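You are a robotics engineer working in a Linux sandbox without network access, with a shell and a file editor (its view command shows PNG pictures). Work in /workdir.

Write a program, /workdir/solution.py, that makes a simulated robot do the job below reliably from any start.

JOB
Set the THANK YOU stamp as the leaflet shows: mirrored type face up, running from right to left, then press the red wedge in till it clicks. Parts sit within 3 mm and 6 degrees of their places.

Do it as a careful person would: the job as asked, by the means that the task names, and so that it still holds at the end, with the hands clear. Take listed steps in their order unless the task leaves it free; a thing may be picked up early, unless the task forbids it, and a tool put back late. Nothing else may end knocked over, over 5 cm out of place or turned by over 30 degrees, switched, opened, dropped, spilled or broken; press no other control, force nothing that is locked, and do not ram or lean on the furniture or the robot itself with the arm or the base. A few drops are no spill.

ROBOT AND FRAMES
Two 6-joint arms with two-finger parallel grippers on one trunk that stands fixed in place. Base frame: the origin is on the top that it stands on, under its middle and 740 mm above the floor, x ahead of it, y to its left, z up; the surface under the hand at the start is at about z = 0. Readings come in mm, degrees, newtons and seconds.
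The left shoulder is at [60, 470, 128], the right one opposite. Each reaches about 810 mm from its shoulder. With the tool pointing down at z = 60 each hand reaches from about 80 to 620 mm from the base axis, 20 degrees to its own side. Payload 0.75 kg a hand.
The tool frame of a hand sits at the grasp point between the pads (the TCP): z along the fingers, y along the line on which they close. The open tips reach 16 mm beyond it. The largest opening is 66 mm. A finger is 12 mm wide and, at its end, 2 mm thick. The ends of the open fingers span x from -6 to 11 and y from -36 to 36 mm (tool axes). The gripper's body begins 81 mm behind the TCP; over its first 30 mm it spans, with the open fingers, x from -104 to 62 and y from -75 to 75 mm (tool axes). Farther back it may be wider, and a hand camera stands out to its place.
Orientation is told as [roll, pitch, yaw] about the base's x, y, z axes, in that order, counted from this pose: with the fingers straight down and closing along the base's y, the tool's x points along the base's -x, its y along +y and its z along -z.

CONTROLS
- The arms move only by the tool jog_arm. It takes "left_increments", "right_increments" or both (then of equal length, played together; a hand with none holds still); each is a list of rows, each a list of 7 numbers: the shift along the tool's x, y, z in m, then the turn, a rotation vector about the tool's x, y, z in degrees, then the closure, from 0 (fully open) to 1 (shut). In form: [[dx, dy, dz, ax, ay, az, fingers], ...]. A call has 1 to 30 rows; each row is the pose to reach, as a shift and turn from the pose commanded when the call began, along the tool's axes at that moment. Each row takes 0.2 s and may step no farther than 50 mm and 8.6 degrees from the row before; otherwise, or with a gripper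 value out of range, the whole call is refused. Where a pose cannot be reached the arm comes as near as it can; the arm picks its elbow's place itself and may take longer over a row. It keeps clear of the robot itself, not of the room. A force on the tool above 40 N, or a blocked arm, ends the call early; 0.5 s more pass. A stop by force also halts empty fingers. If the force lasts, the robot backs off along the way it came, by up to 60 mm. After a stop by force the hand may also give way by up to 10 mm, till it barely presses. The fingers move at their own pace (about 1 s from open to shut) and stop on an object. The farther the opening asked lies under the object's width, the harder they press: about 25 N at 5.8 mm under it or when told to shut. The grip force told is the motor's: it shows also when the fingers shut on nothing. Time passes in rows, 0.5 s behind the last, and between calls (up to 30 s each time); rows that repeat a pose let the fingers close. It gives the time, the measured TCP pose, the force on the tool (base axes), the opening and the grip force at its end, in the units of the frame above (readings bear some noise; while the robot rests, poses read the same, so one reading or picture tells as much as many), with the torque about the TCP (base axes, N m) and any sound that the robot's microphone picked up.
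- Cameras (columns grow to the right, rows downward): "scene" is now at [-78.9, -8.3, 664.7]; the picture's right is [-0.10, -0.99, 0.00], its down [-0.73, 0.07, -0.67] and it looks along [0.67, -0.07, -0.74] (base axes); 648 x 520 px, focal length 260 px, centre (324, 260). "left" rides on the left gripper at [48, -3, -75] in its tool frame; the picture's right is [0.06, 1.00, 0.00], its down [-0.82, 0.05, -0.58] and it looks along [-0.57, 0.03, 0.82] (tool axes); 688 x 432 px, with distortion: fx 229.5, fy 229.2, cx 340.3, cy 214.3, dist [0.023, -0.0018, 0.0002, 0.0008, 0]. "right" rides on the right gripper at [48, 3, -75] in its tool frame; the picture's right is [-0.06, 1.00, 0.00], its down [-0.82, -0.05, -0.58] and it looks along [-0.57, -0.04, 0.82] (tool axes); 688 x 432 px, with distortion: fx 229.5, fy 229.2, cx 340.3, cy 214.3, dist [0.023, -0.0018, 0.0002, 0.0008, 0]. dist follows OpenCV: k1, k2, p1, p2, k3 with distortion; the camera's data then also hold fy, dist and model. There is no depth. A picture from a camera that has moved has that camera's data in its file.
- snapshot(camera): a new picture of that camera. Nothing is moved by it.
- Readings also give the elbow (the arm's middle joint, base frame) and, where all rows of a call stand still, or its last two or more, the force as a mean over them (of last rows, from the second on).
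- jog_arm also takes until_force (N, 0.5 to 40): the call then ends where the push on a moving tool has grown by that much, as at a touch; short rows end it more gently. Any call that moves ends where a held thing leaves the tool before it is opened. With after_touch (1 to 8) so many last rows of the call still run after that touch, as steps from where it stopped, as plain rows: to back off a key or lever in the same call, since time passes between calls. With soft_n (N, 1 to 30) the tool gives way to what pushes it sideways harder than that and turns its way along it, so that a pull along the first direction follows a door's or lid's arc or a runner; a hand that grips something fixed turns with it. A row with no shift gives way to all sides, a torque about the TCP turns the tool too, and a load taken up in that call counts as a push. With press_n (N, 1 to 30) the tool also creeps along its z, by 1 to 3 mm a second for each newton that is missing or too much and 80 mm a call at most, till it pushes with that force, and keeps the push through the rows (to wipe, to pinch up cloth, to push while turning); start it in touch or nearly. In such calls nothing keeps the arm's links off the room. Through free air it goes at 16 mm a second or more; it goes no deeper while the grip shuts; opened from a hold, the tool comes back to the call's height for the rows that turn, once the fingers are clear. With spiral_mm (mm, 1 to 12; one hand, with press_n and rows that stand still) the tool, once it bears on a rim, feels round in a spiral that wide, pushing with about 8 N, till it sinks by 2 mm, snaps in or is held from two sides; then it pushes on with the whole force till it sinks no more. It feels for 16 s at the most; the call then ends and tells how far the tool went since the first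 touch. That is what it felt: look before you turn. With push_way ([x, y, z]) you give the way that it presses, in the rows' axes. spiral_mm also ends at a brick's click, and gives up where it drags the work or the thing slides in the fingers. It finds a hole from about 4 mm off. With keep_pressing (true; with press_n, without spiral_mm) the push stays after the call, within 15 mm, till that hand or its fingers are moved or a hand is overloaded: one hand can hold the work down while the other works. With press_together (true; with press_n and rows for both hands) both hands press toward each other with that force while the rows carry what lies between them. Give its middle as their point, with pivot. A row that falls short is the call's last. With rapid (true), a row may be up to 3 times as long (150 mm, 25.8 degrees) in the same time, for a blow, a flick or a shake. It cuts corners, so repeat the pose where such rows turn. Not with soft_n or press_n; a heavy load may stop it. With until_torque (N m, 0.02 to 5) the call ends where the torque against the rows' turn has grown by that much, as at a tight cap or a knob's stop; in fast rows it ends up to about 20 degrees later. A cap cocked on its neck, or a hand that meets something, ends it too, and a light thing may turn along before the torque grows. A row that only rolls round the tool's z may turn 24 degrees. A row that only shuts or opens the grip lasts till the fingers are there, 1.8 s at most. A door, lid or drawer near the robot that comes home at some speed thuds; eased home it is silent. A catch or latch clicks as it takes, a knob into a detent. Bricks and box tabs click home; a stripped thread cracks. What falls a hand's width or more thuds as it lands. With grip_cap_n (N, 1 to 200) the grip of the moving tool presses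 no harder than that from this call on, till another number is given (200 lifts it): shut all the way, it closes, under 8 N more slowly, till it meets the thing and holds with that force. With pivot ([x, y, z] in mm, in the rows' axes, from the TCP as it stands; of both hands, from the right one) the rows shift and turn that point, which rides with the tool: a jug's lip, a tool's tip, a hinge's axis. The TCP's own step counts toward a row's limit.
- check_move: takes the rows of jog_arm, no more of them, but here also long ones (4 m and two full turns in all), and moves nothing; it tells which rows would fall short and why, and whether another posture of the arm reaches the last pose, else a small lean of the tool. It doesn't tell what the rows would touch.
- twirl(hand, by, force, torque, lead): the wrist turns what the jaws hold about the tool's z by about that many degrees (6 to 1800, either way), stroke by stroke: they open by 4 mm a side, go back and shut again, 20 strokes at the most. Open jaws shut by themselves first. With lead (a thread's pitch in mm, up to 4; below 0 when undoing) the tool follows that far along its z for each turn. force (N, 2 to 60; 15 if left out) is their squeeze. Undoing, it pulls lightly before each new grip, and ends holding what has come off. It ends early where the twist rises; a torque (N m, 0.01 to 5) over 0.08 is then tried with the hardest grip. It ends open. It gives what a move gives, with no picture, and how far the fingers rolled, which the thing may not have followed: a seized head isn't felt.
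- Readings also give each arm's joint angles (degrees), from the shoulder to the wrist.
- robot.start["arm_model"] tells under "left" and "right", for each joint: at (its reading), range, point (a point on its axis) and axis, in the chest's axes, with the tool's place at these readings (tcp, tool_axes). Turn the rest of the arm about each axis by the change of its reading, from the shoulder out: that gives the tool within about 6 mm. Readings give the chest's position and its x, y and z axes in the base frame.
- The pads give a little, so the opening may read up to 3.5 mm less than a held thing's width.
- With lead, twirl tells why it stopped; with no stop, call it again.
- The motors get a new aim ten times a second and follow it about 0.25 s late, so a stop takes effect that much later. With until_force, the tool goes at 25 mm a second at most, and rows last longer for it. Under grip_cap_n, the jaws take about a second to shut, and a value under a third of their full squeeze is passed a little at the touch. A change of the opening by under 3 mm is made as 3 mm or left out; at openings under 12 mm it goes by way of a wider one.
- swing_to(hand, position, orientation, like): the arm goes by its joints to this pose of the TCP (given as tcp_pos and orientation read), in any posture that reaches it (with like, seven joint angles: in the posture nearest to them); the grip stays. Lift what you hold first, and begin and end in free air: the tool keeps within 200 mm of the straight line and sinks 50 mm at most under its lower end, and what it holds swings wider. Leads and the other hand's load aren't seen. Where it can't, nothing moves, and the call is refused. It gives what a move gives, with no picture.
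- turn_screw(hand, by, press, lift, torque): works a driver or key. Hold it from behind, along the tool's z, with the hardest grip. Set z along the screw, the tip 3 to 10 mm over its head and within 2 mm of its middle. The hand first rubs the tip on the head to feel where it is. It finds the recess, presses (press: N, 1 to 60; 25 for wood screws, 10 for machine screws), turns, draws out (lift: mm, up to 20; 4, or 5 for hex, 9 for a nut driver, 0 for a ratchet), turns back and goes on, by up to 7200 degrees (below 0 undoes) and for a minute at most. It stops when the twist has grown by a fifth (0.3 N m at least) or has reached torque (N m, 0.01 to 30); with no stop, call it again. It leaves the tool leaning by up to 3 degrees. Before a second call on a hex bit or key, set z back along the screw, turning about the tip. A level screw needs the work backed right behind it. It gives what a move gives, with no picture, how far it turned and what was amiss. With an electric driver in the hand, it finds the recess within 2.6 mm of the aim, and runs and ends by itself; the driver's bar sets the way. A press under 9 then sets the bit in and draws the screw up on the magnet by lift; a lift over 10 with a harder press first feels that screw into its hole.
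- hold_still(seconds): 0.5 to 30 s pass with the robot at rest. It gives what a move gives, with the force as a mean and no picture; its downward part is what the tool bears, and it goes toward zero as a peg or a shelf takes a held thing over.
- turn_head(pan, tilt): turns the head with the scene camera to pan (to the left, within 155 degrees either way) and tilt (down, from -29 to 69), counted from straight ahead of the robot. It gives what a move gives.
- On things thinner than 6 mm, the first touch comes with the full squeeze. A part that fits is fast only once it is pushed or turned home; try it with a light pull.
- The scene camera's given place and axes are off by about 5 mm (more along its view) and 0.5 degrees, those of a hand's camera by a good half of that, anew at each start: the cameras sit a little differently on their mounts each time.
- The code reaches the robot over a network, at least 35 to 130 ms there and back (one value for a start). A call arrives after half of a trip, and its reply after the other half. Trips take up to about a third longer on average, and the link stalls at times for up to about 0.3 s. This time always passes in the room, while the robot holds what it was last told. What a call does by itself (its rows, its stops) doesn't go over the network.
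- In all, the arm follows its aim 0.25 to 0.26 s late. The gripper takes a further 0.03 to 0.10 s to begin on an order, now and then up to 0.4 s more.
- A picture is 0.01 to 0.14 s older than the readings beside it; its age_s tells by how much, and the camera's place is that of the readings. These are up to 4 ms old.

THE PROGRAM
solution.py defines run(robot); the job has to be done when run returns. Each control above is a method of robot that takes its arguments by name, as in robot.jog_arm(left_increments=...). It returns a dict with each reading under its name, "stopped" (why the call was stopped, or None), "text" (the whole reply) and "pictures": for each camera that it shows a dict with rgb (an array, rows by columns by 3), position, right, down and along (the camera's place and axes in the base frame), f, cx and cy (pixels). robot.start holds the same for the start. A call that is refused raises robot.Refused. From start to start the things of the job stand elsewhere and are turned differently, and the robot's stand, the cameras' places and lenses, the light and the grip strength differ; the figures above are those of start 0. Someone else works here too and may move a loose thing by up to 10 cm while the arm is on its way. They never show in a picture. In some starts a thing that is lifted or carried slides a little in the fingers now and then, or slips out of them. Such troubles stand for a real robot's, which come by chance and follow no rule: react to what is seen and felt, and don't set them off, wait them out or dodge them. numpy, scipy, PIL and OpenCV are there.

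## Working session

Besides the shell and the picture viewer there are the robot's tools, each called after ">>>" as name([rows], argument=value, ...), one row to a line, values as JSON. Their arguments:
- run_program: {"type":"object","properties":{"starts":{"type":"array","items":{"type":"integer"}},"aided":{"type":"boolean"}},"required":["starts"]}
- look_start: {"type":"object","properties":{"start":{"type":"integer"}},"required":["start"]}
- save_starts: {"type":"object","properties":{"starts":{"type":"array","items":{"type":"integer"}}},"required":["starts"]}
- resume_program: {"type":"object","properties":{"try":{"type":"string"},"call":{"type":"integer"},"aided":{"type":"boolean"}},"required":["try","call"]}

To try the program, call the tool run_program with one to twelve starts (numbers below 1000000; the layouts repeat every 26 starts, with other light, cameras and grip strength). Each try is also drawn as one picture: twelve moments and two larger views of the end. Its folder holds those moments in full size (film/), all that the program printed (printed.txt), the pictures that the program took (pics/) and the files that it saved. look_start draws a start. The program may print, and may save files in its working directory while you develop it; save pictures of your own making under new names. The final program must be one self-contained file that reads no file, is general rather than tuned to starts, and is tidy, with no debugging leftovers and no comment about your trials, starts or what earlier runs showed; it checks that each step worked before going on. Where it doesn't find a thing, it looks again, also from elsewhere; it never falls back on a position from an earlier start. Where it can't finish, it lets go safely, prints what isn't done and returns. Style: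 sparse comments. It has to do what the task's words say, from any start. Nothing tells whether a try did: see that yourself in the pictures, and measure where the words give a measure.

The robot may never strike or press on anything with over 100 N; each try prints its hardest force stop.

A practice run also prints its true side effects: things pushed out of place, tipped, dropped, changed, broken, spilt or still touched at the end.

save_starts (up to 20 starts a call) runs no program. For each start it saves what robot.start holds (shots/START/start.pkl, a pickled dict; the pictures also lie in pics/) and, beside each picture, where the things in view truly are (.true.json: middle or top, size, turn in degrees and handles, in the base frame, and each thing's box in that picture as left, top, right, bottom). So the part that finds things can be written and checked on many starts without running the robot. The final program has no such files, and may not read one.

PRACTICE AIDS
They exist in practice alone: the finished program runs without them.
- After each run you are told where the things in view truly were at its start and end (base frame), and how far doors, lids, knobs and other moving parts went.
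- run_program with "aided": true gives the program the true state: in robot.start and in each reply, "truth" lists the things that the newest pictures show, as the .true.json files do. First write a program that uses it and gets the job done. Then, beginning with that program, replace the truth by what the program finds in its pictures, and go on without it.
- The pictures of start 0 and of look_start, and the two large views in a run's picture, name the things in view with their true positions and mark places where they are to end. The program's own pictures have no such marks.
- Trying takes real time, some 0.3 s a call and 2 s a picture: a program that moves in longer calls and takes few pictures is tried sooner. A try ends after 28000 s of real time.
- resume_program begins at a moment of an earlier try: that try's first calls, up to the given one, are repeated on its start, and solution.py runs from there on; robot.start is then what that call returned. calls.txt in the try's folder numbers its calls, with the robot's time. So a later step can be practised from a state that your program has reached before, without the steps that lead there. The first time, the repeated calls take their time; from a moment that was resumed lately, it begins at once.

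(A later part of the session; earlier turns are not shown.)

```bash
cd /workdir && cat src/h_arm.py src/i_plan.py
```

```text
# Moving an arm; poses are the tool's true poses in the board's frame

OPEN = 66.0
FINGER = np.array([(x, y, TIP[2] - d, 0.6 + 0.04 * d) for d in (0, 3, 6, 9, 12, 16, 20, 26, 34, 42, 50, 58, 66, 75, 84)
                   for x in np.linspace(max(-0.36 * d, -25), min(9.5 + 0.25 * d, 26.5), 3 + d // 20)
                   for y in (0.095 * d - 0.5, min(1.3 + 0.42 * d, 25.5))])
BODY = np.array([(x, y, -81, 5) for x in np.linspace(-104, 62, 10) for y in np.linspace(-75, 75, 9)]
                + [(x, y, -66, 5) for x in (38, 50, 62) for y in (-20, 0, 20)]
                + [(x, y, -135, 8) for x in (-108, -30, 62) for y in (-75, 0, 75)])


class Mishap(Exception):
    """A step that went wrong; the job takes stock and goes on from there."""


def facing(azimuth, lean=0):
    """The tool pointing down with its camera toward the azimuth, and lowered on that side by lean (degrees)."""
    return turn_z(rad(azimuth)) @ turn_y(rad(lean)) @ np.diag([1.0, -1.0, -1.0])


def tip_at(R, p):
    return pose(R, p - R @ TIP)


def backed(T, distance):
    return shifted(T, -distance * T[:3, 2])


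def raised(T, height):
    return shifted(T, EZ * max(0, height - apply(T, TIP)[2]))


def eased(length):
    steps = np.r_[0.6, np.ones(max(0, math.ceil(length - 1.4))), 0.6, 0.2]
    return np.cumsum(steps) / steps.sum()


def line(A, B, step=25):
    g = gap(B, A)
    return [pose(rot(g[3:] * t) @ A[:3, :3], A[:3, 3] + g[:3] * t)
            for t in eased(max(norm(g[:3]) / step, norm(g[3:]) / rad(6)))]


class Arm:
    def __init__(self, robot, side, calibration):
        self.robot, self.side, self.calibration = robot, side, calibration
        self.chain = calibration.chains[side]
        self.bias, self.opening, self.load, self.mount = np.zeros(6), OPEN, None, None
        self.parked = self.synced = self.calibrated = self.clicked = False
        self.read(robot.start)

    def read(self, reply):
        self.q = self.chain.inverse(read_pose(reply, self.side))
        self.width, self.push = reply[self.side + "_gripper_width"], reply[self.side + "_wrist_force"][2]
        self.clicked = self.clicked or bool(re.search("heard:.*(click|snap)", reply.get("text", "")))
        self.reply = reply

    def tool(self):
        return self.calibration.tool(self.side, self.q)

    def joints(self, T):
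        return self.calibration.joints(self.side, T)

    def strain(self, T):
        return self.chain.strain(self.joints(T))

    def clearance(self, T, opening, room, load=None):
        """The room to spare round the arm at this pose, beyond what each of its parts needs."""
        finger = FINGER + [0, opening / 2, 0, 0]
        near = np.vstack([finger, finger * [1, -1, 1, 1]] + ([] if load is None else [np.c_[load, np.full(len(load), 3)]]))
        base, offsets, _ = self.calibration.frames[self.side]
        _, elbow, wrist = self.chain.links(self.joints(T) + offsets)
        forearm = apply(base, wrist + np.outer([0, 0.2, 0.4], elbow - wrist))
        return min(min((room.distance(apply(T, P[:, :3])) - P[:, 3]).min() for P in (near, BODY)),
                   room.distance(forearm, 70).min() - 52)

    def arc(self, A, B):
        a, b = self.joints(A), self.joints(B)
        coarse = [self.calibration.tool(self.side, a + (b - a) * t) for t in np.linspace(0, 1, 7)]
        steps = np.array([gap(*pair) for pair in zip(coarse, coarse[1:])])
        out = []
        for t in eased(6 * max(norm(steps[:, :3], axis=1).max() / 38, norm(steps[:, 3:], axis=1).max() / rad(7.4))):
            T = self.calibration.tool(self.side, a + (b - a) * t)
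            out.append(shifted(T, EZ * (apply(A, TIP) * (1 - t) + apply(B, TIP) * t - apply(T, TIP))[2]))
        return out

    def route(self, goal, room, opening):
        """A free way that rises, crosses and comes down on the goal, or None."""
        here = self.tool()
        load = None if self.load is None else apply(self.load[1], self.load[0].corners)
        free = np.array([-10, -170 * self.chain.sign, 0])
        for height in (66, 95, 150):
            a, b = raised(here, height), raised(shifted(goal, 8 * EZ), height)
            mid = free + EZ * max(a[2, 3], b[2, 3])
            for vias in ([], [pose(b[:3, :3], a[:3, 3])], [pose(a[:3, :3], b[:3, 3])], [pose(a[:3, :3], mid)],
                         [pose(b[:3, :3], mid)], [pose(a[:3, :3], mid), pose(b[:3, :3], mid)]):
                stops = [a, *vias, b]
                if any(self.strain(T) == np.inf for T in stops[1:]):
                    continue
                way = [T for pair in zip(stops, stops[1:]) for T in self.arc(*pair)]
                if all(self.clearance(T, opening, room, load) > 0 for T in way[1:]):
                    return line(here, a) * bool(a[2, 3] > here[2, 3] + 1) + way + line(b, goal)
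        return None

    def follow(self, poses, opening=None):
        """Go through the poses, leading each joint by its friction."""
        self.parked = False
        last, way, aims = self.q, np.zeros(6), []
        for T in poses:
            q = self.joints(T)
            moves = np.abs(q - last) > rad(0.02)
            way, last = np.where(moves, np.sign(q - last), way), np.where(moves, q, last)
            middle, band = self.chain.friction(q)
            aims.append(self.chain.forward(q - middle + way * band - self.bias))
        self.send(aims, opening)
        return self.q - q

    def send(self, aims, opening=None):
        self.opening = self.opening if opening is None else opening
        while aims:
            rows, last, back = [], self.aim, inv(self.aim)
            before = np.zeros(6)
            while aims and len(rows) < 30 and norm(before[3:]) < rad(150):
                row = gap(back @ aims[0], HERE)
                if norm((row - before)[:3]) > 49 or norm((row - before)[3:]) > rad(8.5):
                    g = gap(aims[0], last) / 2
                    aims = [pose(rot(g[3:]) @ last[:3, :3], last[:3, 3] + g[:3]), *aims]
                    continue
                rows.append(row)
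                before, last, aims = row, aims[0], aims[1:]
            self.read(self.robot.jog_arm(**self.increments(rows)))
            self.aim = last
            if self.reply["stopped"] or "out of reach" in self.reply["text"]:
                self.aim, self.synced = self.chain.forward(self.q), False
                raise Mishap(self.reply["stopped"] or "a pose is out of reach")

    def reaches(self, T):
        """Whether the robot's own guard lets the arm go straight to this pose."""
        q = self.joints(T)
        row = gap(inv(self.aim) @ self.chain.forward(q - self.chain.friction(q)[0] - self.bias), HERE)
        return "fall short" not in self.robot.check_move(**self.increments([row]))["text"]

    def increments(self, rows):
        closure = 1 - self.opening / OPEN
        return {self.side + "_increments": [[*(r[:3] / 1000).tolist(), *np.degrees(r[3:]).tolist(), closure] for r in rows]}

    def travel(self, goal, room, opening=None):
        opening = self.opening if opening is None else opening
        way = self.route(goal, room, max(opening, self.width) if self.load is None else self.width)
        if way is None:
            raise Mishap("there is no free way")
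        self.learn(self.follow(way, opening), goal)

    def learn(self, error, goal):
        if norm(self.miss(goal)) > 15 or self.miss(goal)[2] > 4 and self.push > 9:
            raise Mishap("something is in the arm's way")
        self.bias = np.clip(self.bias + 0.6 * error, -rad(1.5), rad(1.5))

    def miss(self, goal):
        return apply(self.tool(), TIP) - apply(goal, TIP)

    def go(self, goal, step=25):
        self.follow(line(self.tool(), goal, step))

    def lower(self, goal, within):
        """Come down on the goal in free air, and do it again while it is missed sideways."""
        way = line(self.tool(), goal, 14)
        for _ in range(4):
            self.learn(self.follow(way), goal)
            if norm(self.miss(goal)[:2]) < within:
                break
            way = [shifted(goal, h * EZ) for h in (6, 7, 4, 1, 0)]

    def grip(self, opening):
        self.send([self.aim], opening)

    def press(self):
        """Push straight down, harder step by step till it clicks, and ease off by the same way."""
        def height(q):
            return apply(self.chain.forward(q), TIP)[2]
        start, top, way = self.aim, height(self.q), [self.aim]
        give = np.array([top - height(self.q + d) for d in np.eye(6) * 1e-4]) / 1e-4 / JOINT_STIFFNESS
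        for force in range(4, 48, 4):
            sunk = shifted(start, EZ * max(-10, min(0, height(self.q) - top)))
            way.append(self.chain.forward(self.chain.inverse(sunk) + force * give))
            self.send(way[-1:] * 3)
            if self.clicked or self.push > 30:
                break
        self.send(way[-2::-1])

    def lift(self):
        """Rise clear of the work after a mishap, and make the commanded pose known again."""
        rise = max(0, 75 - apply(self.tool(), TIP)[2])
        self.send(line(self.aim, shifted(self.aim, EZ * (rise + 5))))
        self.bias = np.zeros(6)
        if not self.synced:
            self.swing(self.chain.forward(self.q - self.chain.friction(self.q)[0]))

    def swing(self, T):
        """Go by the joints to a pose in the base frame; afterwards the commanded pose is known."""
        angles = Rotation.from_matrix(T[:3, :3] @ DOWN).as_euler("xyz", degrees=True)
        like = np.insert(np.degrees(self.chain.inverse(T)), 2, 0)
        self.read(self.robot.swing_to(hand=self.side, position=T[:3, 3].tolist(), orientation=angles.tolist(),
                                      like=like.tolist()))
        self.aim, self.synced = T, True

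    def park(self, room):
        if not self.parked:
            T = parking(self.side)
            way = self.route(self.calibration.tool(self.side, self.chain.inverse(T)), room(), OPEN)
            self.follow(way[:-3] if way else line(self.tool(), raised(self.tool(), 150)), OPEN)
            if not way:
                self.swing(T)
            self.parked = True


def read_pose(reply, side):
    R = Rotation.from_euler("xyz", reply[side + "_orientation"], degrees=True).as_matrix() @ DOWN
    return pose(R, reply[side + "_tcp_pos"])


def parking(side):
    s = 1 if side == "left" else -1
    return pose(turn_z(rad(-25 * s)) @ DOWN, (230, 380 * s, 240))


# Planning: which hand takes a part how, and where it sets it down

GRIP_ANGLES = [a + 90 * k for k in range(4) for a in (0, 12, 24, 40, 45, 50, 66, 78)]
SPOTS = [(x, y) for x in (-54, 66) for y in (-90, -45, 0, 45, 90)] + [(x, y) for x in (-40, 15, 70) for y in (-165, 165)]
STANCE_RANKS = ((0,), (1, 4), (2, 5), (3,))
HALF_TURN = pose(turn_z(np.pi))
HOVER, SPARE, PLAY = 45, 7, 0.3


def slot(name):
    y = sum(WIDTHS[n] + PLAY for n in ROW[:ROW.index(name)]) + WIDTHS[name] / 2 - CHANNEL_END
    return pose(turn_z(-np.pi / 2), (0, y, CHANNEL_FLOOR + SHAPES[name].half[2]))


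def all_grips():
    """(closing axis, tool pose) in a part's frame; grips from the top keep a little to the row's open end."""
    out = []
    for k, start in ((1, -EZ), (0, -EZ), (2, -EX)):
        for y, angle in itertools.product((np.eye(3)[k], -np.eye(3)[k]), GRIP_ANGLES):
            z = rot(np.eye(3)[k] * rad(angle)) @ start
            top = z[2] ** 2
            tip = (1.5 - 3.5 * top) * z - 2 * EX * top ** 2 * (k == 1)
            out.append((k, tip_at(np.array([np.cross(y, z), y, z]).T, tip)))
    return out


GRIPS = all_grips()


def lean_cost(T):
    lean = math.degrees(math.acos(max(-1, min(1, -T[2, 2]))))
    return (lean / 22) ** 2 if lean < 53 else np.inf


def tight_cost(clearance):
    return 1.5 / (clearance + 0.5) if clearance > 0 else np.inf


@dataclass(eq=False)
class Move:
    arm: Arm
    grip: np.ndarray
    span: float
    cost: float
    key: tuple = ()
    opening: float = 0.0
    target: np.ndarray = None
    final: bool = False


class Planner:
    def __init__(self, arms, shape, room, failed=(), anyhow=False):
        self.arms, self.shape, self.room, self.failed, self.anyhow = arms, shape, room, failed, anyhow
        self.flips = (HERE, HALF_TURN)[:1 + shape.twofold]
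        self.staged = {}

    def take_cost(self, move, T):
        """What the pick costs for its tightness; sets the opening."""
        tool = T @ move.grip
        costs = {}
        for spare, penalty in ((12, 0), (7, 0.7), (4.5, 2)):
            clearance = min(move.arm.clearance(backed(tool, d), move.span + spare, self.room) for d in (0, 9, 20, HOVER))
            costs[spare] = tight_cost(clearance) + penalty
            if clearance > 1.5:
                break
        move.opening = move.span + min(costs, key=costs.get)
        return min(costs.values())

    def put_cost(self, arm, tool, span):
        cost = lean_cost(tool) + max(arm.strain(tool), arm.strain(shifted(tool, 50 * EZ)))
        if cost < np.inf:
            cost += tight_cost(min(arm.clearance(shifted(tool, h * EZ), span + extra, self.room)
                                   for h, extra in ((0, 0), (0, SPARE), (12, SPARE), (40, SPARE))))
        return cost

    def reach_cost(self, move, T):
        tool = T @ move.grip
        cost = lean_cost(tool)
        if cost < np.inf:
            cost += max(map(move.arm.strain, (tool, backed(tool, HOVER), raised(tool, 70))))
        return cost + 3 * self.failed.count(move.key)

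    def moves(self):
        for (f, flip), arm, (g, (k, G)) in itertools.product(enumerate(self.flips), self.arms, enumerate(GRIPS)):
            yield flip, k, Move(arm, flip @ G, 2 * self.shape.half[k], k == 2, (self.shape.name, arm.side, f, g))

    def endings(self):
        """The grips with which the part can be set in its slot."""
        out = []
        for flip, k, move in self.moves():
            target = slot(self.shape.name if self.shape.name in ROW else "K") @ flip
            if k == 1 and lean_cost(target @ move.grip) < 1.5:
                cost = self.put_cost(move.arm, target @ move.grip, move.span)
                out.append(replace(move, cost=cost, target=target, final=True))
        return [move for move in out if move.cost < np.inf]

    def direct(self, T):
        best = None
        for cost, move in sorted(((m.cost + self.reach_cost(m, T), m) for m in self.endings), key=lambda o: o[0]):
            if cost < (best.cost if best else np.inf):
                move = replace(move)
                move.cost = cost + self.take_cost(move, T) + self.roll_cost(move, T, move.target)
                best = move if move.cost < (best.cost if best else np.inf) else best
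        return best

    @staticmethod
    def roll_cost(move, A, B):
        return 0.3 * abs(move.arm.joints(A @ move.grip)[5] - move.arm.joints(B @ move.grip)[5])

    def stages(self, rank):
        """The free poses of this rank on the board, with a guess of what the next move will cost from there."""
        if rank not in self.staged:
            spots = [p for p in SPOTS if self.room.distance(np.array([[*p, 33.0]]), 40)[0] > 23]
            poses = [pose(turn_z(rad(a)) @ R, (*p, BOARD_TOP - (self.shape.corners @ R[2]).min()))
                     for R in (STANCES[i] for i in STANCE_RANKS[rank]) for p in spots for a in range(0, 360, 30)]
            onward = self.endings if rank == 0 else [
                m for flip, k, m in self.moves() if flip is HERE and abs(m.grip[2, 2] - (-1, 1)[rank == 3] * 0.707) < 0.01]
            costs = [min((m.cost + self.reach_cost(m, T) + (self.roll_cost(m, T, m.target) if m.final else 0)
                          for m in onward), default=np.inf) + 0.5 * (abs(T[1, 3]) > 100) for T in poses]
            costs = np.minimum(costs, 20 if self.anyhow else np.inf)
            self.staged[rank] = [(cost, T) for cost, T in zip(costs, poses) if cost < np.inf]
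        return self.staged[rank]

    def aside(self, takes, ranks=4):
        """The cheapest way to set the part on the board, as upright as can be, so that it can be taken on from there."""
        for rank in range(ranks if self.anyhow or self.endings else 0):
            options = []
            for move, (cost, T) in itertools.product(takes, self.stages(rank)):
                if T[2, :3] @ move.grip[:3, 2] < -0.6 and abs(T[2, :3] @ move.grip[:3, 1]) < 0.2:
                    tool = T @ move.grip
                    options.append((cost + move.cost + 4, lean_cost(tool) + move.arm.strain(tool), move, T))
            best, useful = None, {}
            for cost, guess, move, T in sorted(options, key=lambda o: o[0] + o[1]):
                if cost + guess >= (best.cost - 1 if best else np.inf):
                    break
                cost += self.put_cost(move.arm, T @ move.grip, move.span)
                if cost < (best.cost if best else np.inf):
                    if id(T) not in useful and len(useful) < (12 if rank else 60):
                        useful[id(T)] = self.anyhow or self.leads_on(T, rank)
                    best = replace(move, cost=cost, target=T) if useful.get(id(T)) else best
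            if best:
                return replace(best, cost=best.cost + 30 * rank)
        return None

    def leads_on(self, T, rank):
        """Whether the part gets further from this pose, even if it comes to rest a little turned."""
        turned = (pose(turn_z(rad(a)) @ T[:3, :3], T[:3, 3]) for a in (-6, 6))
        return all(self.aside(self.takes(P), rank) if rank else self.direct(P) for P in turned)

    def takes(self, T):
        out = []
        for flip, k, move in self.moves():
            move.cost += self.reach_cost(move, T)
            if flip is HERE and move.cost < np.inf:
                move.cost += self.take_cost(move, T)
                out.append(move)
        return [move for move in out if move.cost < np.inf]

    def plan(self, T):
        direct = self.direct(T) if self.shape.name in ROW else None
        if direct and direct.cost < 6:
            return direct
        return min(filter(None, (direct, self.aside(self.takes(T)))), key=lambda m: m.cost, default=None)
```

```bash
cd /workdir && cat src/a_geom.py src/b_view.py src/c_finger.py src/d_board.py
```

```text
import functools
import itertools
import math
import re
from dataclasses import dataclass, replace

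import cv2
import numpy as np
from scipy.ndimage import maximum_filter, median_filter
from scipy.spatial.transform import Rotation

EX, EY, EZ = np.eye(3)
DOWN = np.diag([-1.0, 1.0, -1.0])
rad = np.radians
norm = np.linalg.norm


# Geometry (mm, radians)

def rot(v):
    return cv2.Rodrigues(np.asarray(v, float))[0]


def turn_y(a):
    c, s = math.cos(a), math.sin(a)
    return np.array([[c, 0, s], [0, 1, 0], [-s, 0, c]])


def turn_z(a):
    c, s = math.cos(a), math.sin(a)
    return np.array([[c, -s, 0], [s, c, 0], [0, 0, 1]])


def rotvec(R):
    return Rotation.from_matrix(R[:3, :3]).as_rotvec()


def pose(R=np.eye(3), p=(0, 0, 0)):
    T = np.eye(4)
    T[:3, :3], T[:3, 3] = R, p
    return T


def inv(T):
    return pose(T[:3, :3].T, -T[:3, :3].T @ T[:3, 3])


def apply(T, X):
    return np.asarray(X, float) @ T[:3, :3].T + T[:3, 3]


def shifted(T, d):
    return pose(T[:3, :3], T[:3, 3] + d)


def screw(twist):
    v, w = twist[:3], twist[3:]
    return pose(rot(w), v + np.cross(w, v) / 2 + np.cross(w, np.cross(w, v)) / 6)


def twists_in(T, B):
    """Twists (columns of B, about the origin of T's parent frame) in the frame T."""
    R = T[:3, :3].T
    return np.vstack([R @ (B[:3] + np.cross(B[3:].T, T[:3, 3]).T), R @ B[3:]])


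def spread(shift, degrees):
    return np.diag(np.r_[np.ones(3) * shift, np.ones(3) * rad(degrees)])


def gap(A, B):
    return np.r_[A[:3, 3] - B[:3, 3], rotvec(A[:3, :3] @ B[:3, :3].T)]


def box(x, y, z):
    return np.array([sorted(x), sorted(y), sorted(z)], float).T


def hidden(P, eye, boxes):
    """Which of the points P a box (pose, corners) hides from the eye."""
    out = np.zeros(len(P), bool)
    for T, (lo, hi) in boxes:
        back = inv(T)
        p = apply(back, P)
        d = apply(back, eye) - p + 1e-9
        a, b = (lo + 0.3 - p) / d, (hi - 0.3 - p) / d
        near, far = np.minimum(a, b).max(1), np.maximum(a, b).min(1)
        out |= (near < far) & (far > 0) & (near < 1)
    return out



class Solids:
    def __init__(self, boxes):
        self.turns = np.array([T[:3, :3] for T, _ in boxes])
        self.middles = np.array([apply(T, corners.mean(0)) for T, corners in boxes])
        self.halves = np.array([(hi - lo) / 2 for _, (lo, hi) in boxes])

    def apart(self, P, which=slice(None)):
        out = np.abs((P - self.middles[which, None]) @ self.turns[which]) - self.halves[which, None]
        return norm(np.maximum(out, 0), axis=2) + np.minimum(out.max(2), 0)

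    def distance(self, P, reach=20):
        """Each point's distance from the nearest box (below 0 inside it), exact up to reach."""
        middle = P.mean(0)
        near = self.apart(middle[None])[:, 0] < norm(P - middle, axis=1).max() + reach
        return self.apart(P, near).min(0, initial=reach)

# Pictures and the fitting of edge models to them

GRAIN = 0.05


class View:
    def __init__(self, pic):
        self.img = pic["rgb"].astype(np.float32)
        self.focal = np.array([pic["f"], pic.get("fy", pic["f"])])
        self.centre = np.array([pic["cx"], pic["cy"]], float)
        self.dist = np.array(pic.get("dist", np.zeros(5)), float)
        u, _, vt = np.linalg.svd(np.array([pic["right"], pic["down"], pic["along"]]).T)
        self.cam = pose(u @ vt, pic["position"])
        self.clear = np.ones(self.img.shape[:2], np.uint8)

    def hue(self):
        """Above 0 for bare wood, well below 0 for red, 0 for the table and the type faces."""
        h = np.log(cv2.GaussianBlur(self.img, (0, 0), 0.8) + 12) @ np.array([-0.7, 1.7, -1], np.float32)
        green = self.img[..., 1] * (self.img.max(2) < 250)
        return h - np.median(h[green >= np.percentile(green, 75)])

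    def coloured(self, uv, wooden):
        return self.at(uv, self.hue) > 0.07 if wooden else self.at(uv, self.hue) < -0.25

    def tone(self):
        return np.log(self.img[..., 1] + 50)

    def project(self, X):
        depth = np.maximum(X[..., 2], 1.0)
        x, y = np.clip(X[..., 0] / depth, -2.5, 2.5), np.clip(X[..., 1] / depth, -2.5, 2.5)
        k1, k2, p1, p2, k3 = self.dist
        r = x * x + y * y
        f = 1 + np.minimum(r, 4) * (k1 + np.minimum(r, 4) * (k2 + np.minimum(r, 4) * k3))
        xy = [x * f + 2 * p1 * x * y + p2 * (r + 2 * x * x), y * f + 2 * p2 * x * y + p1 * (r + 2 * y * y)]
        return np.stack(xy, -1) * self.focal + self.centre

    def pixels(self, X):
        return self.project(apply(inv(self.cam), X))

    def on_level(self, uv, z):
        K = np.array([[self.focal[0], 0, self.centre[0]], [0, self.focal[1], self.centre[1]], [0, 0, 1]])
        xy = cv2.undistortPoints(np.array(uv, float).reshape(-1, 1, 2), K, self.dist)[:, 0]
        d = np.c_[xy, np.ones(len(xy))] @ self.cam[:3, :3].T
        return self.cam[:3, 3] + d * (z - self.cam[2, 3]) / np.minimum(d[:, 2:], -1e-3)

    def at(self, uv, img=None, mode=cv2.INTER_LINEAR):
        grid = uv.reshape(uv.shape[0], -1, 2).astype(np.float32)
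        img = self.img if img is None else img
        return cv2.remap(img, grid, None, mode).reshape(uv.shape[:-1] + img.shape[2:])

    def sees(self, uv):
        return self.at(uv, self.clear, cv2.INTER_NEAREST) > 0


def edge(a, b, inward, tint, step, weight=1.0):
    """Samples of an edge: point, direction, way into its face, colour step into the face, weight."""
    a, b = np.array(a, float), np.array(b, float)
    n = max(1, round(norm(b - a) / step))
    rest = np.r_[(b - a) / norm(b - a), inward, np.array(tint) / max(norm(tint), 1e-9), weight]
    return np.c_[a + np.outer((np.arange(n) + 0.5) / n, b - a), np.tile(rest, (n, 1))]


def frame(x, y, z, tint, step, weight=1.0, sides=range(4), hole=False):
    """Edges of a level rectangle; its sides count from y[0] by way of x[1]."""
    c = np.array([(x[0], y[0], z), (x[1], y[0], z), (x[1], y[1], z), (x[0], y[1], z)], float)
    out = []
    for i in sides:
        a, b, inward = c[i], c[(i + 1) % 4], (c[i - 1] - c[i]) * (-1 if hole else 1)
        out.append(edge(a, b, inward / norm(inward), tint, step, weight))
    return np.vstack(out)


class Profiles:
    """The colour steps across a model's edges, and how the edges move with a twist of the model."""
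    STEP = 0.5

    def __init__(self, views, edges_of, T, reach):
        k = int(reach / self.STEP)
        self.offsets = np.arange(-k, k + 1) * self.STEP
        rows = [self.sample(v, edges_of(v, T), inv(v.cam) @ T, k) for v in views]
        rows = [r for r in rows if r]
        self.count = sum(len(r[0]) for r in rows)
        if rows:
            self.edges, self.seen, self.raw, self.strength, self.jacobian = map(np.concatenate, zip(*rows))
            self.weight = self.edges[:, 12]

    def sample(self, view, E, T, k):
        X = apply(T, E[:, :3])
        uv = view.project(X)
        keep = (X[:, 2] > 15) & view.sees(uv) if len(E) else np.zeros(0, bool)
        if not keep.any():
            return None
        E, X, uv = E[keep], X[keep], uv[keep]
        along = view.project(X + 0.1 * E[:, 3:6] @ T[:3, :3].T) - uv
        inward = view.project(X + 0.1 * E[:, 6:9] @ T[:3, :3].T) - uv
        along /= norm(along, axis=1, keepdims=True) + 1e-9
        n = along[:, ::-1] * [1, -1]
        n *= np.where((n * inward).sum(1) < 0, -1, 1)[:, None]
        line = uv[:, None] + n[:, None] * (np.arange(-k - 2, k + 3) * self.STEP)[:, None]
        colour = sum(view.at(line + along[:, None] * d) for d in (-1, 0, 1)) / 3
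        seen = view.sees(line)
        seen = seen[:, 4:] & seen[:, :-4]
        step = colour[:, 4:] - colour[:, :-4]
        level = 6 + 0.9 * colour.mean(2).max(1, keepdims=True) ** 0.5
        signed = (step * E[:, None, 9:12]).sum(2)
        raw = np.where(E[:, 9:12].any(1)[:, None], signed, norm(step, axis=2)) * seen
        g = n * view.focal / X[:, 2:]
        g = np.c_[g, -(g * X[:, :2]).sum(1) / X[:, 2]] @ T[:3, :3]
        return E, seen, raw, np.maximum(raw, 0) ** 2 / (raw ** 2 + level ** 2), np.c_[g, np.cross(E[:, :3], g)]

    def score(self, shifts, blur):
        soft = cv2.dilate(self.strength, np.ones((1, 2 * int(blur) + 1), np.uint8))
        soft = cv2.GaussianBlur(soft, (0, 1), blur / self.STEP) if blur else soft
        soft = np.pad(soft * self.weight[:, None], ((0, 0), (1, 1)))
        i = np.clip(np.rint((shifts - self.offsets[0]) / self.STEP).astype(int) + 1, 0, soft.shape[1] - 1)
        return soft[np.arange(self.count), i].sum(-1)

    def peaks(self, shifts, window):
        inner = self.raw[:, 1:-1]
        top = (inner >= self.raw[:, :-2]) & (inner >= self.raw[:, 2:]) & self.seen[:, :-2] & self.seen[:, 2:]
        near = np.exp(-0.5 * ((self.offsets[1:-1] - shifts[:, None]) / window) ** 2)
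        value = top * np.sqrt(np.maximum(inner, 0)) * self.strength[:, 1:-1] * near
        row, i = np.arange(self.count), value.argmax(1) + 1
        a, b, c = self.raw[row, i - 1], self.raw[row, i], self.raw[row, i + 1]
        where = self.offsets[i] + self.STEP * np.clip(0.5 * (a - c) / np.minimum(a - 2 * b + c, -1e-6), -1, 1)
        return where, self.strength[row, i] * (value.max(1) > 0)

    def settle(self, B, z0, dz, windows):
        J = self.jacobian @ B
        for window in windows:
            where, strength = self.peaks(J @ dz, window)
            for _ in range(2):
                w = self.weight * strength / (1 + ((where - J @ dz) / (0.6 * window)) ** 2) ** 2 / max(window, 1) ** 2
                info = J.T @ (J * w[:, None])
                dz = np.linalg.solve(info + np.eye(len(dz)), J.T @ (w * where) - z0)
        support = strength / (1 + ((where - J @ dz) / 0.9) ** 2) ** 2
        return dz, info, support


class Fit:
    """Pose of a model in some views: the guess moved by the twists B @ z, z being unit normal."""

    def __init__(self, views, edges_of, guess, B, search=0):
        self.T, self.z, self.info = guess, np.zeros(B.shape[1]), np.zeros((B.shape[1],) * 2)
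        rounds = [(search, None)] * bool(search) + [(6, (3, 2, 1.5)), (3.5, (1.3, 1, 1))]
        for reach, windows in rounds:
            p = Profiles(views, edges_of, self.T, reach)
            if p.count < 6:
                self.quality = self.mass = 0.0
                return
            if windows is None:
                self.z = self.search(p, B)
            else:
                dz, self.info, support = p.settle(B, self.z, 0 * self.z, windows)
                self.z = self.z + dz
                self.mass = float(support @ p.weight)
                self.quality = self.mass / p.weight.sum()
            self.T = guess @ screw(B @ self.z)

    @staticmethod
    def search(p, B):
        rng = np.random.default_rng(0)
        J = p.jacobian @ B
        Z = rng.normal(0, 1.1, (2500, B.shape[1]))
        for blur, scale in ((3.0, 0.2), (2.0, 0.0)):
            best = Z[np.argsort(0.5 * (Z ** 2).sum(1) - p.score(Z @ J.T, blur))[:40]]
            Z = np.repeat(best, 40, 0) + rng.normal(0, scale, (1600, B.shape[1]))
        ends = np.array([p.settle(B, 0 * z, z, (4, 2.5, 1.5))[0] for z in [0 * best[0], *best[:24:3]]])
        return ends[np.argmax(p.score(ends @ J.T, 0.6) - 0.5 * (ends ** 2).sum(1))]



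# The gripper as its own camera sees it (tool frame)

TIP = np.array([4.5, 0.0, 16.0])
DARK, LIGHT, ANY = (-1, -1, -1), (1, 1, 1), (0, 0, 0)
WOOD, RED = (0.75, 0.65, -0.05), (0.3, -0.7, -0.55)


def finger_edges(opening):
    out = []
    h = opening / 2
    for s in (-1, 1):
        for a, b, inward, step in (((8.1, h - 0.73, 14.2), (1.2, h - 0.73, 14.2), (0, 1, -0.3), 1.2),
                                   ((-0.9, h - 0.56, 12.5), (-20.9, h + 4.83, -43.8), (0.3, 1, 0), 2),
                                   ((9.86, h + 1.07, 12.7), (15.75, h + 13.8, -16.8), (-1, 0, -0.3), 1.6),
                                   ((26.45, h + 17, -45), (26.45, h + 23, -45), (-1, 0, -1), 0.8)):
            out.append(edge(*np.array([a, b, inward]) * [1, s, 1], DARK, step))
    return np.vstack(out)


def mask_fingers(view, mount, opening):
    blade = [(9.6, -0.7, 14.2), (-0.3, -0.7, 14.2), (9.6, 0.5, 14.2), (-25, 5.5, -55), (-19, 6, -68),
             (18, 6, -52), (19, 21.5, -34), (13, 24, -52)]
    slide = [(x, y, z) for x, z in ((26.5, -45), (26, -55), (20, -68), (-4, -68), (-4, -47)) for y in (4.5, 25.5)]
    cover = np.zeros_like(view.clear)
    for s in (-1, 1):
        for part in (blade, slide):
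            uv = view.project(apply(inv(mount), (np.array(part) + [0, opening / 2, 0]) * [1, s, 1]))
            cv2.fillConvexPoly(cover, cv2.convexHull(np.rint(uv).astype(np.int32)), 1)
    view.clear = 1 - cv2.dilate(cover, np.ones((5, 5), np.uint8))


def find_mount(views, opening, told):
    """The hand camera's pose in the tool frame, from views of the fingers."""
    for view in views:
        view.cam = told
    fit = Fit(views, lambda v, T: finger_edges(opening), np.eye(4), twists_in(inv(told), spread([3, 3, 4], 0.25)), 40)
    return inv(fit.T) @ told if fit.quality > 0.25 else told


# The type board; its frame, on the table under the holder's middle, is the frame of the job

BOARD_TOP, RAIL_TOP, CHANNEL_FLOOR, CHANNEL_END = 8.0, 30.0, 20.0, 92.0
BOARD_X, BOARD_Y = (-80, 110), (-300, 300)
HERE = np.eye(4)
RAILS = [(HERE, box((12.5 * s, 23.1 * s), (-101, 101), (8, RAIL_TOP))) for s in (-1, 1)]
ENDS = [(HERE, box((-13, 13), (CHANNEL_END * s, 101 * s), (8, RAIL_TOP))) for s in (-1, 1)]
HOLDER = RAILS + ENDS
RIMS = [(HERE, box(x, np.array(y) * s, (8, 12))) for s in (-1, 1) for x, y in (
    ((-75, -71), (130, 295)), ((101, 105), (130, 295)), ((-75, 105), (130, 134)), ((-75, 105), (291, 295)))]
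BRACKETS = [(HERE, box((13 * s, 31 * s), (89 * t, 109 * t), (8, 16))) for s in (-1, 1) for t in (-1, 1)]
SLAB = (HERE, box(BOARD_X, BOARD_Y, (0, BOARD_TOP)))
TABLE = (HERE, box((-2000, 2000), (-2000, 2000), (-100, 0)))
FIXTURES = [SLAB, (HERE, box((-13, 13), (-93, 93), (8, CHANNEL_FLOOR)))] + HOLDER + RIMS + BRACKETS


def board_model():
    E = [frame((-79.7, 109.7), BOARD_Y, 7.05, DARK, 9, 0.5),
         frame((-9, 9), (94.2, 99.1), 29.8, RED, 3), frame((-9, 9), (79.9, 89), CHANNEL_FLOOR, RED, 3, 1, (0, 1, 3))]
    for s in (-1, 1):
        E += [frame((-75, 105), (130.2 * s, 295.35 * s), 11.8, WOOD, 8),
              frame((-71, 101), (134.2 * s, 291.35 * s), 11.8, WOOD, 8, hole=True),
              frame((13.4 * s, 23.15 * s), (-101.1, 101.1), RAIL_TOP, WOOD, 4, 1, (0, 1, 2)),
              frame((13.4 * s, 23.15 * s), (-90, 90), RAIL_TOP, WOOD, 6, 0.5, (3,)),
              frame((-11, 11), (92.05 * s, 101.1 * s), 29.8, WOOD, 3.5, 1, (0, 2))]
    return np.vstack(E)


BOARD_EDGES = board_model()


def board_edges(view, T, blocks=()):
    E, eye = BOARD_EDGES, apply(inv(T), view.cam[:3, 3])
    near_side = (E[:, 2] < BOARD_TOP) & (((eye - E[:, :3]) * E[:, 6:9]).sum(1) < 0)
    return E[~near_side & ~hidden(E[:, :3], eye, [*HOLDER, *RIMS, *blocks])]


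def over_board(P):
    return (P[..., 0] > BOARD_X[0]) & (P[..., 0] < BOARD_X[1]) & (np.abs(P[..., 1]) < BOARD_Y[1])


def ground_height(p):
    return max([0.0] + [hi[2] for _, (lo, hi) in FIXTURES[:4] if np.all((p[:2] > lo[:2]) & (p[:2] < hi[:2]))])


def match_plane(view, plane_at, turns, reach, size, patches, pitch=4.0):
    """Best match of a pattern of rectangles (x0, x1, y0, y1, shade) on the planes plane_at(turn)."""
    def grid(limits):
        return np.meshgrid(*[np.arange(a, b, pitch) + pitch / 2 for a, b in limits], indexing="ij")

    def detail(grey):
        grey = np.log(grey + 25)
        return grey - cv2.blur(grey, (21, 21))
    x, y = grid(size)
    pattern = np.ones(x.shape, np.float32)
    for x0, x1, y0, y1, shade in patches:
        pattern[(x > x0) & (x < x1) & (y > y0) & (y < y1)] = shade
    pattern = detail(200 * cv2.GaussianBlur(pattern, (0, 0), 1))
    grey = cv2.GaussianBlur(view.img.mean(2), (0, 0), 1)
    x, y = grid([(a - r, b + r) for (a, b), r in zip(size, reach)])
    best = (-1, None)
    for turn in turns:
        T = plane_at(turn)
        flat = detail(view.at(view.pixels(apply(T, np.stack([x, y, 0 * x], -1))), grey))
        _, score, _, (j, i) = cv2.minMaxLoc(cv2.matchTemplate(flat, pattern, cv2.TM_CCOEFF_NORMED))
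        if score > best[0]:
            best = score, T @ pose(p=(i * pitch - reach[0], j * pitch - reach[1], 0))
    return best


def find_board(view):
    """The board's pose in the frame of the view's camera pose, or None."""
    patches = [(*BOARD_X, *BOARD_Y, 0.25), (-23, 23, -101, 101, 0.55)]
    score, T = match_plane(view, lambda a: pose(rot(EZ * rad(a)), (280, 0, BOARD_TOP)), range(-45, 46, 3),
                           (240, 240), ((-104, 136), (-324, 324)), patches)
    if score < 0.35:
        return None
    fit = Fit([view], board_edges, shifted(T, -BOARD_TOP * EZ), spread([7, 7, 5], [0.6, 0.6, 1.5]), 12)
    return fit.T if fit.quality > 0.3 else None


def find_leaflet(view):
    """The leaflet and its stand as boxes, or None."""
    patches = [(275, 293, -59, 194, 0.55), (207, 225, 126, 197, 0.3), (188, 225, -200, 121, 0.7),
               (101, 136, -200, 200, 0.7), (31, 67, -32, 114, 0.35), (27, 62, -193, -47, 0.35),
               (13, 50, 122, 174, 0.65)]
    slope = pose(rot(EY * rad(-60)))

    def best(places):
        score, T = match_plane(view, lambda p: pose(rot(EZ * rad(p[1])), (p[0], 0, 0)) @ slope, places,
                               (4, 300), ((4, 298), (-208, 208)), patches)
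        return score, T @ inv(slope)
    score, T = best([(x, a) for x in range(80, 380, 15) for a in range(-40, 41, 8)])
    a = math.atan2(T[1, 0], T[0, 0])
    x = T[0, 3] + T[1, 3] * math.tan(a)
    score, T = best([(x + dx, math.degrees(a) + da) for dx in range(-20, 21, 4) for da in range(-6, 7)])
    return leaflet_solids(shifted(T, -T[2, 3] * EZ)) if score > 0.35 else None


def leaflet_solids(foot):
    sheet = foot @ pose(turn_y(rad(-60))), box((-2, 299), (-212, 212), (-14, 0))
    return [sheet, (foot, box((0, 200), (-212, 212), (0, 6))), (foot, box((110, 200), (-212, 212), (0, 190)))]
```

```bash
cd /workdir && cat src/e_kin.py src/f_shape.py
```

```text
# The arms: nominal kinematics, and the errors of the readings as learnt from pictures of the board

SIDES = ("left", "right")
JOINT_RANGE = rad([[-170, -100, 32, -150, 8, -170], [170, 66, 172, 150, 120, 170]])
JOINT_EASE = rad([[10, 15, 45, 40, 20, 12], [10, 15, 15, 40, 12, 12]])
JOINT_STIFFNESS = np.array([260, 260, 260, 120, 120, 60]) * 1e3
UPPER_ARM, FOREARM, HAND = np.array([59.55, 0, 300]), 300.0, 199.7


def column(x, y, r, height):
    return [(pose(turn_z(a), (x, y, 0)), box((-r, r), (-0.42 * r, 0.42 * r), (0, height))) for a in np.arange(4) * np.pi / 4]


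def shoulder_stands(r, height):
    return column(60, 470, r, height) + column(60, -470, r, height)


MAST = [(HERE, box((-60, 24), (-24, 24), (0, 400)))]
STANDS = column(0, 0, 56, 12) + column(0, 0, 44, 50) + shoulder_stands(100, 22) + shoulder_stands(62, 150)


class Chain:
    def __init__(self, side):
        self.sign = -1 if side == "left" else 1
        self.shoulder = np.array([60.0, -470.0 * self.sign, 128.0])

    def links(self, q):
        """The tool's pose, the elbow and the wrist."""
        R = turn_z(self.sign * q[0]) @ turn_y(q[1])
        elbow = self.shoulder + R @ UPPER_ARM
        R = R @ turn_y(q[2])
        wrist = elbow + FOREARM * R[:, 2]
        R = R @ turn_z(self.sign * q[3]) @ turn_y(q[4]) @ turn_z(self.sign * q[5])
        return pose(R, wrist + HAND * R[:, 2]), elbow, wrist

    def forward(self, q):
        return self.links(q)[0]

    def inverse(self, T):
        w = T[:3, 3] - HAND * T[:3, 2] - self.shoulder
        r, upper = math.hypot(w[0], w[1]), norm(UPPER_ARM)
        c = (r * r + w[2] ** 2 - upper ** 2 - FOREARM ** 2) / (2 * upper * FOREARM)
        bend, crook = math.acos(min(1, max(-1, c))), math.atan2(UPPER_ARM[0], UPPER_ARM[2])
        swing = math.atan2(w[1], w[0])
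        lift = math.atan2(r, w[2]) - math.atan2(FOREARM * math.sin(bend), upper + FOREARM * math.cos(bend))
        M = (turn_z(swing) @ turn_y(lift + bend)).T @ T[:3, :3]
        return np.array([self.sign * swing, lift - crook, bend + crook, self.sign * math.atan2(M[1, 2], M[0, 2]),
                         math.acos(min(1, max(-1, M[2, 2]))), self.sign * math.atan2(M[2, 1], -M[2, 0])])

    @staticmethod
    def strain(q):
        room = (q - JOINT_RANGE) * [[1], [-1]] / JOINT_EASE
        return 4 * float((np.maximum(0, 1 - room) ** 2).sum()) if room.min() > 0 else np.inf

    def friction(self, q):
        """The middle and the half width of the band in which the joints rest, counted from their command."""
        r = norm((self.forward(q)[:3, 3] - self.shoulder)[:2]) / 500
        return rad([0, 1.1 * r, 0.46, 0, 0.05, 0]), rad([0.13, 0.8 * r, 0.48, 0.2, 0.25, 0.2])


class Calibration:
    """Kalman filter over the board's place and, for each arm, its joint offsets, base and tool."""

    def __init__(self):
        arm = np.r_[rad([0.7, 1, 1, 3, 3, 3]), 2, 2, 2.5, rad([0.3, 0.4, 0.1]), 0.7, 0.5, 1, rad([0.15] * 3)]
        self.x = np.zeros(3 + 2 * len(arm))
        self.P = np.diag(np.r_[0, 0, 0, arm, arm] ** 2)
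        self.chains = {side: Chain(side) for side in SIDES}
        self.place_board(HERE)

    def place_board(self, board):
        self.board0 = pose(turn_z(math.atan2(board[1, 0], board[0, 0])), [*board[:2, 3], 0])
        self.x[:3] = self.P[:3] = self.P[:, :3] = 0
        self.P[:3, :3] = np.diag([10, 10, rad(0.8)]) ** 2
        self.frames = {side: self.parts(side, self.x) for side in SIDES}

    def parts(self, side, x):
        own = x[3:21] if side == "left" else x[21:]
        shoulder = pose(p=self.chains[side].shoulder)
        base = inv(self.board(x)) @ shoulder @ screw(own[6:12]) @ inv(shoulder)
        return base, own[:6], screw(own[12:])

    def board(self, x=None):
        x = self.x if x is None else x
        return self.board0 @ pose(turn_z(x[2]), (x[0], x[1], 0))

    def tool(self, side, q, x=None):
        base, offsets, end = self.frames[side] if x is None else self.parts(side, x)
        return base @ self.chains[side].forward(q + offsets) @ end

    def joints(self, side, T):
        base, offsets, end = self.frames[side]
        return self.chains[side].inverse(inv(base) @ T @ inv(end)) - offsets

    def board_may_have_moved(self, shift):
        self.P[:3, :3] += np.diag([shift, shift, shift / 250]) ** 2

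    def correct(self, side, q, view, mount, blocks):
        """Fit the board in a hand's picture, learn from it and set the view's camera pose."""
        tool = self.tool(side, q)
        view.cam = tool @ mount
        steps = np.eye(len(self.x)) * 1e-4
        J = np.array([gap(tool @ inv(self.tool(side, q, self.x + d)), HERE) for d in steps]).T / 1e-4
        noise = twists_in(inv(tool), spread(0.2, 0.07))
        B = np.linalg.cholesky(J @ self.P @ J.T + noise @ noise.T)
        loose = np.sqrt(np.trace((twists_in(tool, B)[:3]) @ twists_in(tool, B)[:3].T))
        fit = Fit([view], lambda v, T: board_edges(v, T, blocks), HERE, B, min(45, 8 * loose) * (loose > 1.2))
        if fit.mass < 25 or fit.quality < 0.3:
            return False
        gain = self.P @ np.linalg.solve(B, J).T
        self.x = self.x + gain @ fit.z
        self.P = self.P - gain @ (np.eye(6) - np.linalg.inv(np.eye(6) + 0.3 * fit.info)) @ gain.T
        self.frames = {side: self.parts(side, self.x) for side in SIDES}
        view.cam = inv(fit.T) @ view.cam
        return True


# The parts: x across the row, y toward the letter's top, z out of the type face

ROW = ("T", "H", "A", "N", "K", "heart", "Y", "O", "U", "wedge")
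WIDTHS = dict(T=15, H=20, A=18, N=19, K=17, heart=22, Y=16, O=21, U=19, wedge=14, E=14, L=13)
UNREAD = "unread block"
ARC = np.linspace(0, 2 * np.pi, 49)
STROKES = dict(
    T=[[(-1, 1), (1, 1)], [(0, 1), (0, -1)]],
    H=[[(-1, -1), (-1, 1)], [(1, -1), (1, 1)], [(-1, 0), (1, 0)]],
    A=[[(-1, -1), (0, 1), (1, -1)], [(-0.65, -0.33), (0.65, -0.33)]],
    N=[[(-1, 1), (-1, -1), (1, 1), (1, -1)]],
    K=[[(1, -1), (1, 1)], [(1, -0.24), (-1, 1)], [(0.3, 0.18), (-1, -1)]],
    Y=[[(-1, 1), (0, 0), (1, 1)], [(0, 0), (0, -1)]],
    O=[np.c_[np.cos(ARC), np.sin(ARC)]],
    U=[[(1, 1), *np.c_[np.cos(ARC[:25]), -0.22 - 0.78 * np.sin(ARC[:25])], (-1, 1)]],
    E=[[(-1, 1), (1, 1), (1, -1), (-1, -1)], [(1, 0), (-0.5, 0)]],
    L=[[(1, 1), (1, -1), (-1, -1)]])
INK_SCALE, INK_HALF = 10, 250
WOOD_TOP, PLATE_TOP, INK_LEVEL = 9.0, 10.8, 11.5
TAPER = (6.5, 3.0, 1.0)


def draw_ink(name):
    ink = np.zeros((2 * INK_HALF + 1,) * 2, np.uint8)
    if name == "heart":
        y = 2.5 + 13 * np.cos(ARC) - 5 * np.cos(2 * ARC) - 2 * np.cos(3 * ARC) - np.cos(4 * ARC)
        curve = 0.6 * np.c_[16 * np.sin(ARC) ** 3, y]
        return cv2.fillPoly(ink, [np.rint(curve * INK_SCALE + INK_HALF).astype(np.int32)], 1)
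    for line in STROKES[name]:
        curve = np.array(line) * [WIDTHS[name] / 2 - 2.8, 8.4]
        cv2.polylines(ink, [np.rint(curve * INK_SCALE + INK_HALF).astype(np.int32)], False, 1, round(2.7 * INK_SCALE))
    return ink


class Shape:
    def __init__(self, name, width):
        self.name, self.typed, self.letter = name, name != "wedge", None
        self.half = np.array([width, 24, 25 if self.typed else 21]) / 2
        self.twofold = name in ("H", "N", "O", "wedge")
        x, y, z = self.half
        self.box = box((-x, x), (-y, y), (-z, PLATE_TOP + 0.3 if self.typed else z))
        rise, dx, dy = TAPER
        rings = ([(x - 0.3, y - 0.3, -z), (x - 0.2, y - 0.2, WOOD_TOP), (x - 0.3, y - 0.3, PLATE_TOP)] if self.typed
                 else [(x - dx, y - dy, -z), (x, y, rise - z), (x, y, z)])
        self.corners = np.array([(a * s, b * t, c) for a, b, c in rings for s, t in ((-1, -1), (1, -1), (1, 1), (-1, 1))])
        faces = [(3, 2, 1, 0), *[(k + i, k + (i + 1) % 4, k + 4 + (i + 1) % 4, k + 4 + i) for k in (0, 4) for i in range(4)],
                 (8, 9, 10, 11)]
        loops = self.corners[np.array(faces)]
        self.middles = loops.mean(1)
        self.normals = np.cross(loops[:, 2] - loops[:, 0], loops[:, 3] - loops[:, 1])
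        self.areas = norm(self.normals, axis=1) / 2
        self.normals /= 2 * self.areas[:, None]
        self.pale = (np.arange(10) >= 5) & self.typed
        shares = [(0.14 + 0.18 * i, 0.14 + 0.18 * j) for i in range(5) for j in range(5)]
        self.dots = np.array([[(1 - u) * (1 - v), u * (1 - v), u * v, (1 - u) * v] for u, v in shares]) @ loops
        owner = {(f[i - 1], f[i]): n for n, f in enumerate(faces) for i in range(4)}
        body, between = [], []
        for (a, b), n in owner.items():
            if a < b:
                body.append(edge(self.corners[a], self.corners[b], EZ, ANY, 2.5))
                between += [sorted((n, owner[b, a]))] * len(body[-1])
        self.body, self.between = np.vstack(body), np.array(between)
        self.body[:, 6:9] = -self.body[:, :3] / norm(self.body[:, :3], axis=1, keepdims=True)
        if self.typed and name != UNREAD:
            ink = draw_ink(name)
            self.letter = self.trace(ink)
            self.ink = cv2.GaussianBlur(ink.astype(np.float32), (0, 0), 0.7 * INK_SCALE)
            u, v = np.meshgrid(np.arange(1 - x, x - 0.9), np.arange(1 - y, y - 0.9))
            self.face = np.c_[u.ravel(), v.ravel(), np.full(u.size, INK_LEVEL)]

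    @staticmethod
    def trace(ink):
        out = []
        for c in cv2.findContours(ink, cv2.RETR_LIST, cv2.CHAIN_APPROX_NONE)[0]:
            c = (c[:, 0] - INK_HALF) / INK_SCALE
            t = (np.roll(c, -4, 0) - np.roll(c, 4, 0))[::18]
            t /= norm(t, axis=1, keepdims=True)
            zero = np.zeros(len(t))
            dark = np.tile(DARK, (len(t), 1)) / 3 ** 0.5
            out.append(np.c_[c[::18], zero, t, zero, t[:, 1], -t[:, 0], zero, dark, zero + 1])
        return np.vstack(out)

    def shade(self, P):
        return -self.ink[tuple(np.rint(P[:, 1::-1].T * INK_SCALE + INK_HALF).astype(int))]

    def facing(self, view, T):
        eye = apply(inv(T), view.cam[:3, 3])
        return ((eye - self.middles) * self.normals).sum(1) / norm(eye)

    def edges(self, view, T, others=()):
        """The edges that the view should show, each with the colour step against what lies behind it."""
        eye, facing = view.cam[:3, 3], self.facing(view, T)
        shown, pale = (facing > 0.02)[self.between], self.pale[self.between]
        outline = shown.sum(1) == 1
        E = self.body.copy()
        P = apply(T, E[:, :3])
        on_board = over_board(P + (P - eye) * (BOARD_TOP - P[:, 2:]) / np.minimum((P - eye)[:, 2:], -1e-3))
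        tints = [(1.15, 0.3, -1.6), (0.7, 0.68, 0.2)] if self.typed else [(0.45, -0.65, -0.6), (0.86, -0.4, -0.3)]
        E[outline, 9:12] = np.array(tints)[on_board[outline].astype(int)]
        if self.typed:
            rim, seam = outline & pale.all(1), (pale.sum(1) == 1) & shown[:, 0]
            E[rim, 9:12] = 3 ** -0.5
            E[seam, 6:12] = [0, 0, -1, 1.0, 0.25, -1.5]
            E = E[np.where(pale.any(1), seam | rim & on_board, outline)]
            if self.letter is not None and facing[-1] > 0.25:
                L = self.letter.copy()
                near_side = ((apply(inv(T), eye) - L[:, :3]) * L[:, 6:9]).sum(1) < 0
                L[:, 2] = np.where(near_side, PLATE_TOP, self.half[2] - 0.3)
                E = np.vstack([E, L])
        else:
            crease = (self.normals[self.between].prod(1).sum(1) < 0.95) & (facing > 0.15)[self.between].all(1)
            E[crease, 12] = 0.5
            E = E[outline | crease]
        return E[~hidden(apply(T, E[:, :3]), eye, [*others, *HOLDER])]

    def colour(self, view, T, others=()):
        """The area of the body that shows in its own colour, and the area that should."""
        facing = self.facing(view, T)
        shown = (facing > 0.15) & ~self.pale
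        if not shown.any():
            return np.zeros(2)
        P = apply(T, self.dots[shown].reshape(-1, 3))
        uv = view.pixels(P)
        area = np.repeat((facing * self.areas)[shown] / 25, 25) * view.sees(uv)
        area *= ~hidden(P, view.cam[:3, 3], [*others, *HOLDER, SLAB])
        return np.array([area @ view.coloured(uv, self.typed), area.sum()])

    def likeness(self, view, T, others=()):
        """How well the type face matches the picture; None where the picture doesn't show that face."""
        if self.letter is None or self.facing(view, T)[-1] < 0.3:
            return None
        P = apply(T, self.face)
        uv = view.pixels(P)
        shown = view.sees(uv) & ~hidden(P, view.cam[:3, 3], [*others, *HOLDER, SLAB])
        if shown.mean() < 0.6:
            return None
        seen, model = view.at(uv[shown], view.tone), self.shade(self.face[shown])
        wooden = view.coloured(uv[shown], True).mean()
        return float(np.mean((seen - seen.mean()) * model) / (model.std() * math.hypot(seen.std(), GRAIN)) - 0.4 * wooden)


SHAPES = {name: Shape(name, width) for name, width in WIDTHS.items()}
UNREAD_SHAPES = {name: Shape(UNREAD, WIDTHS[name]) for name in ROW[:-1]}
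```

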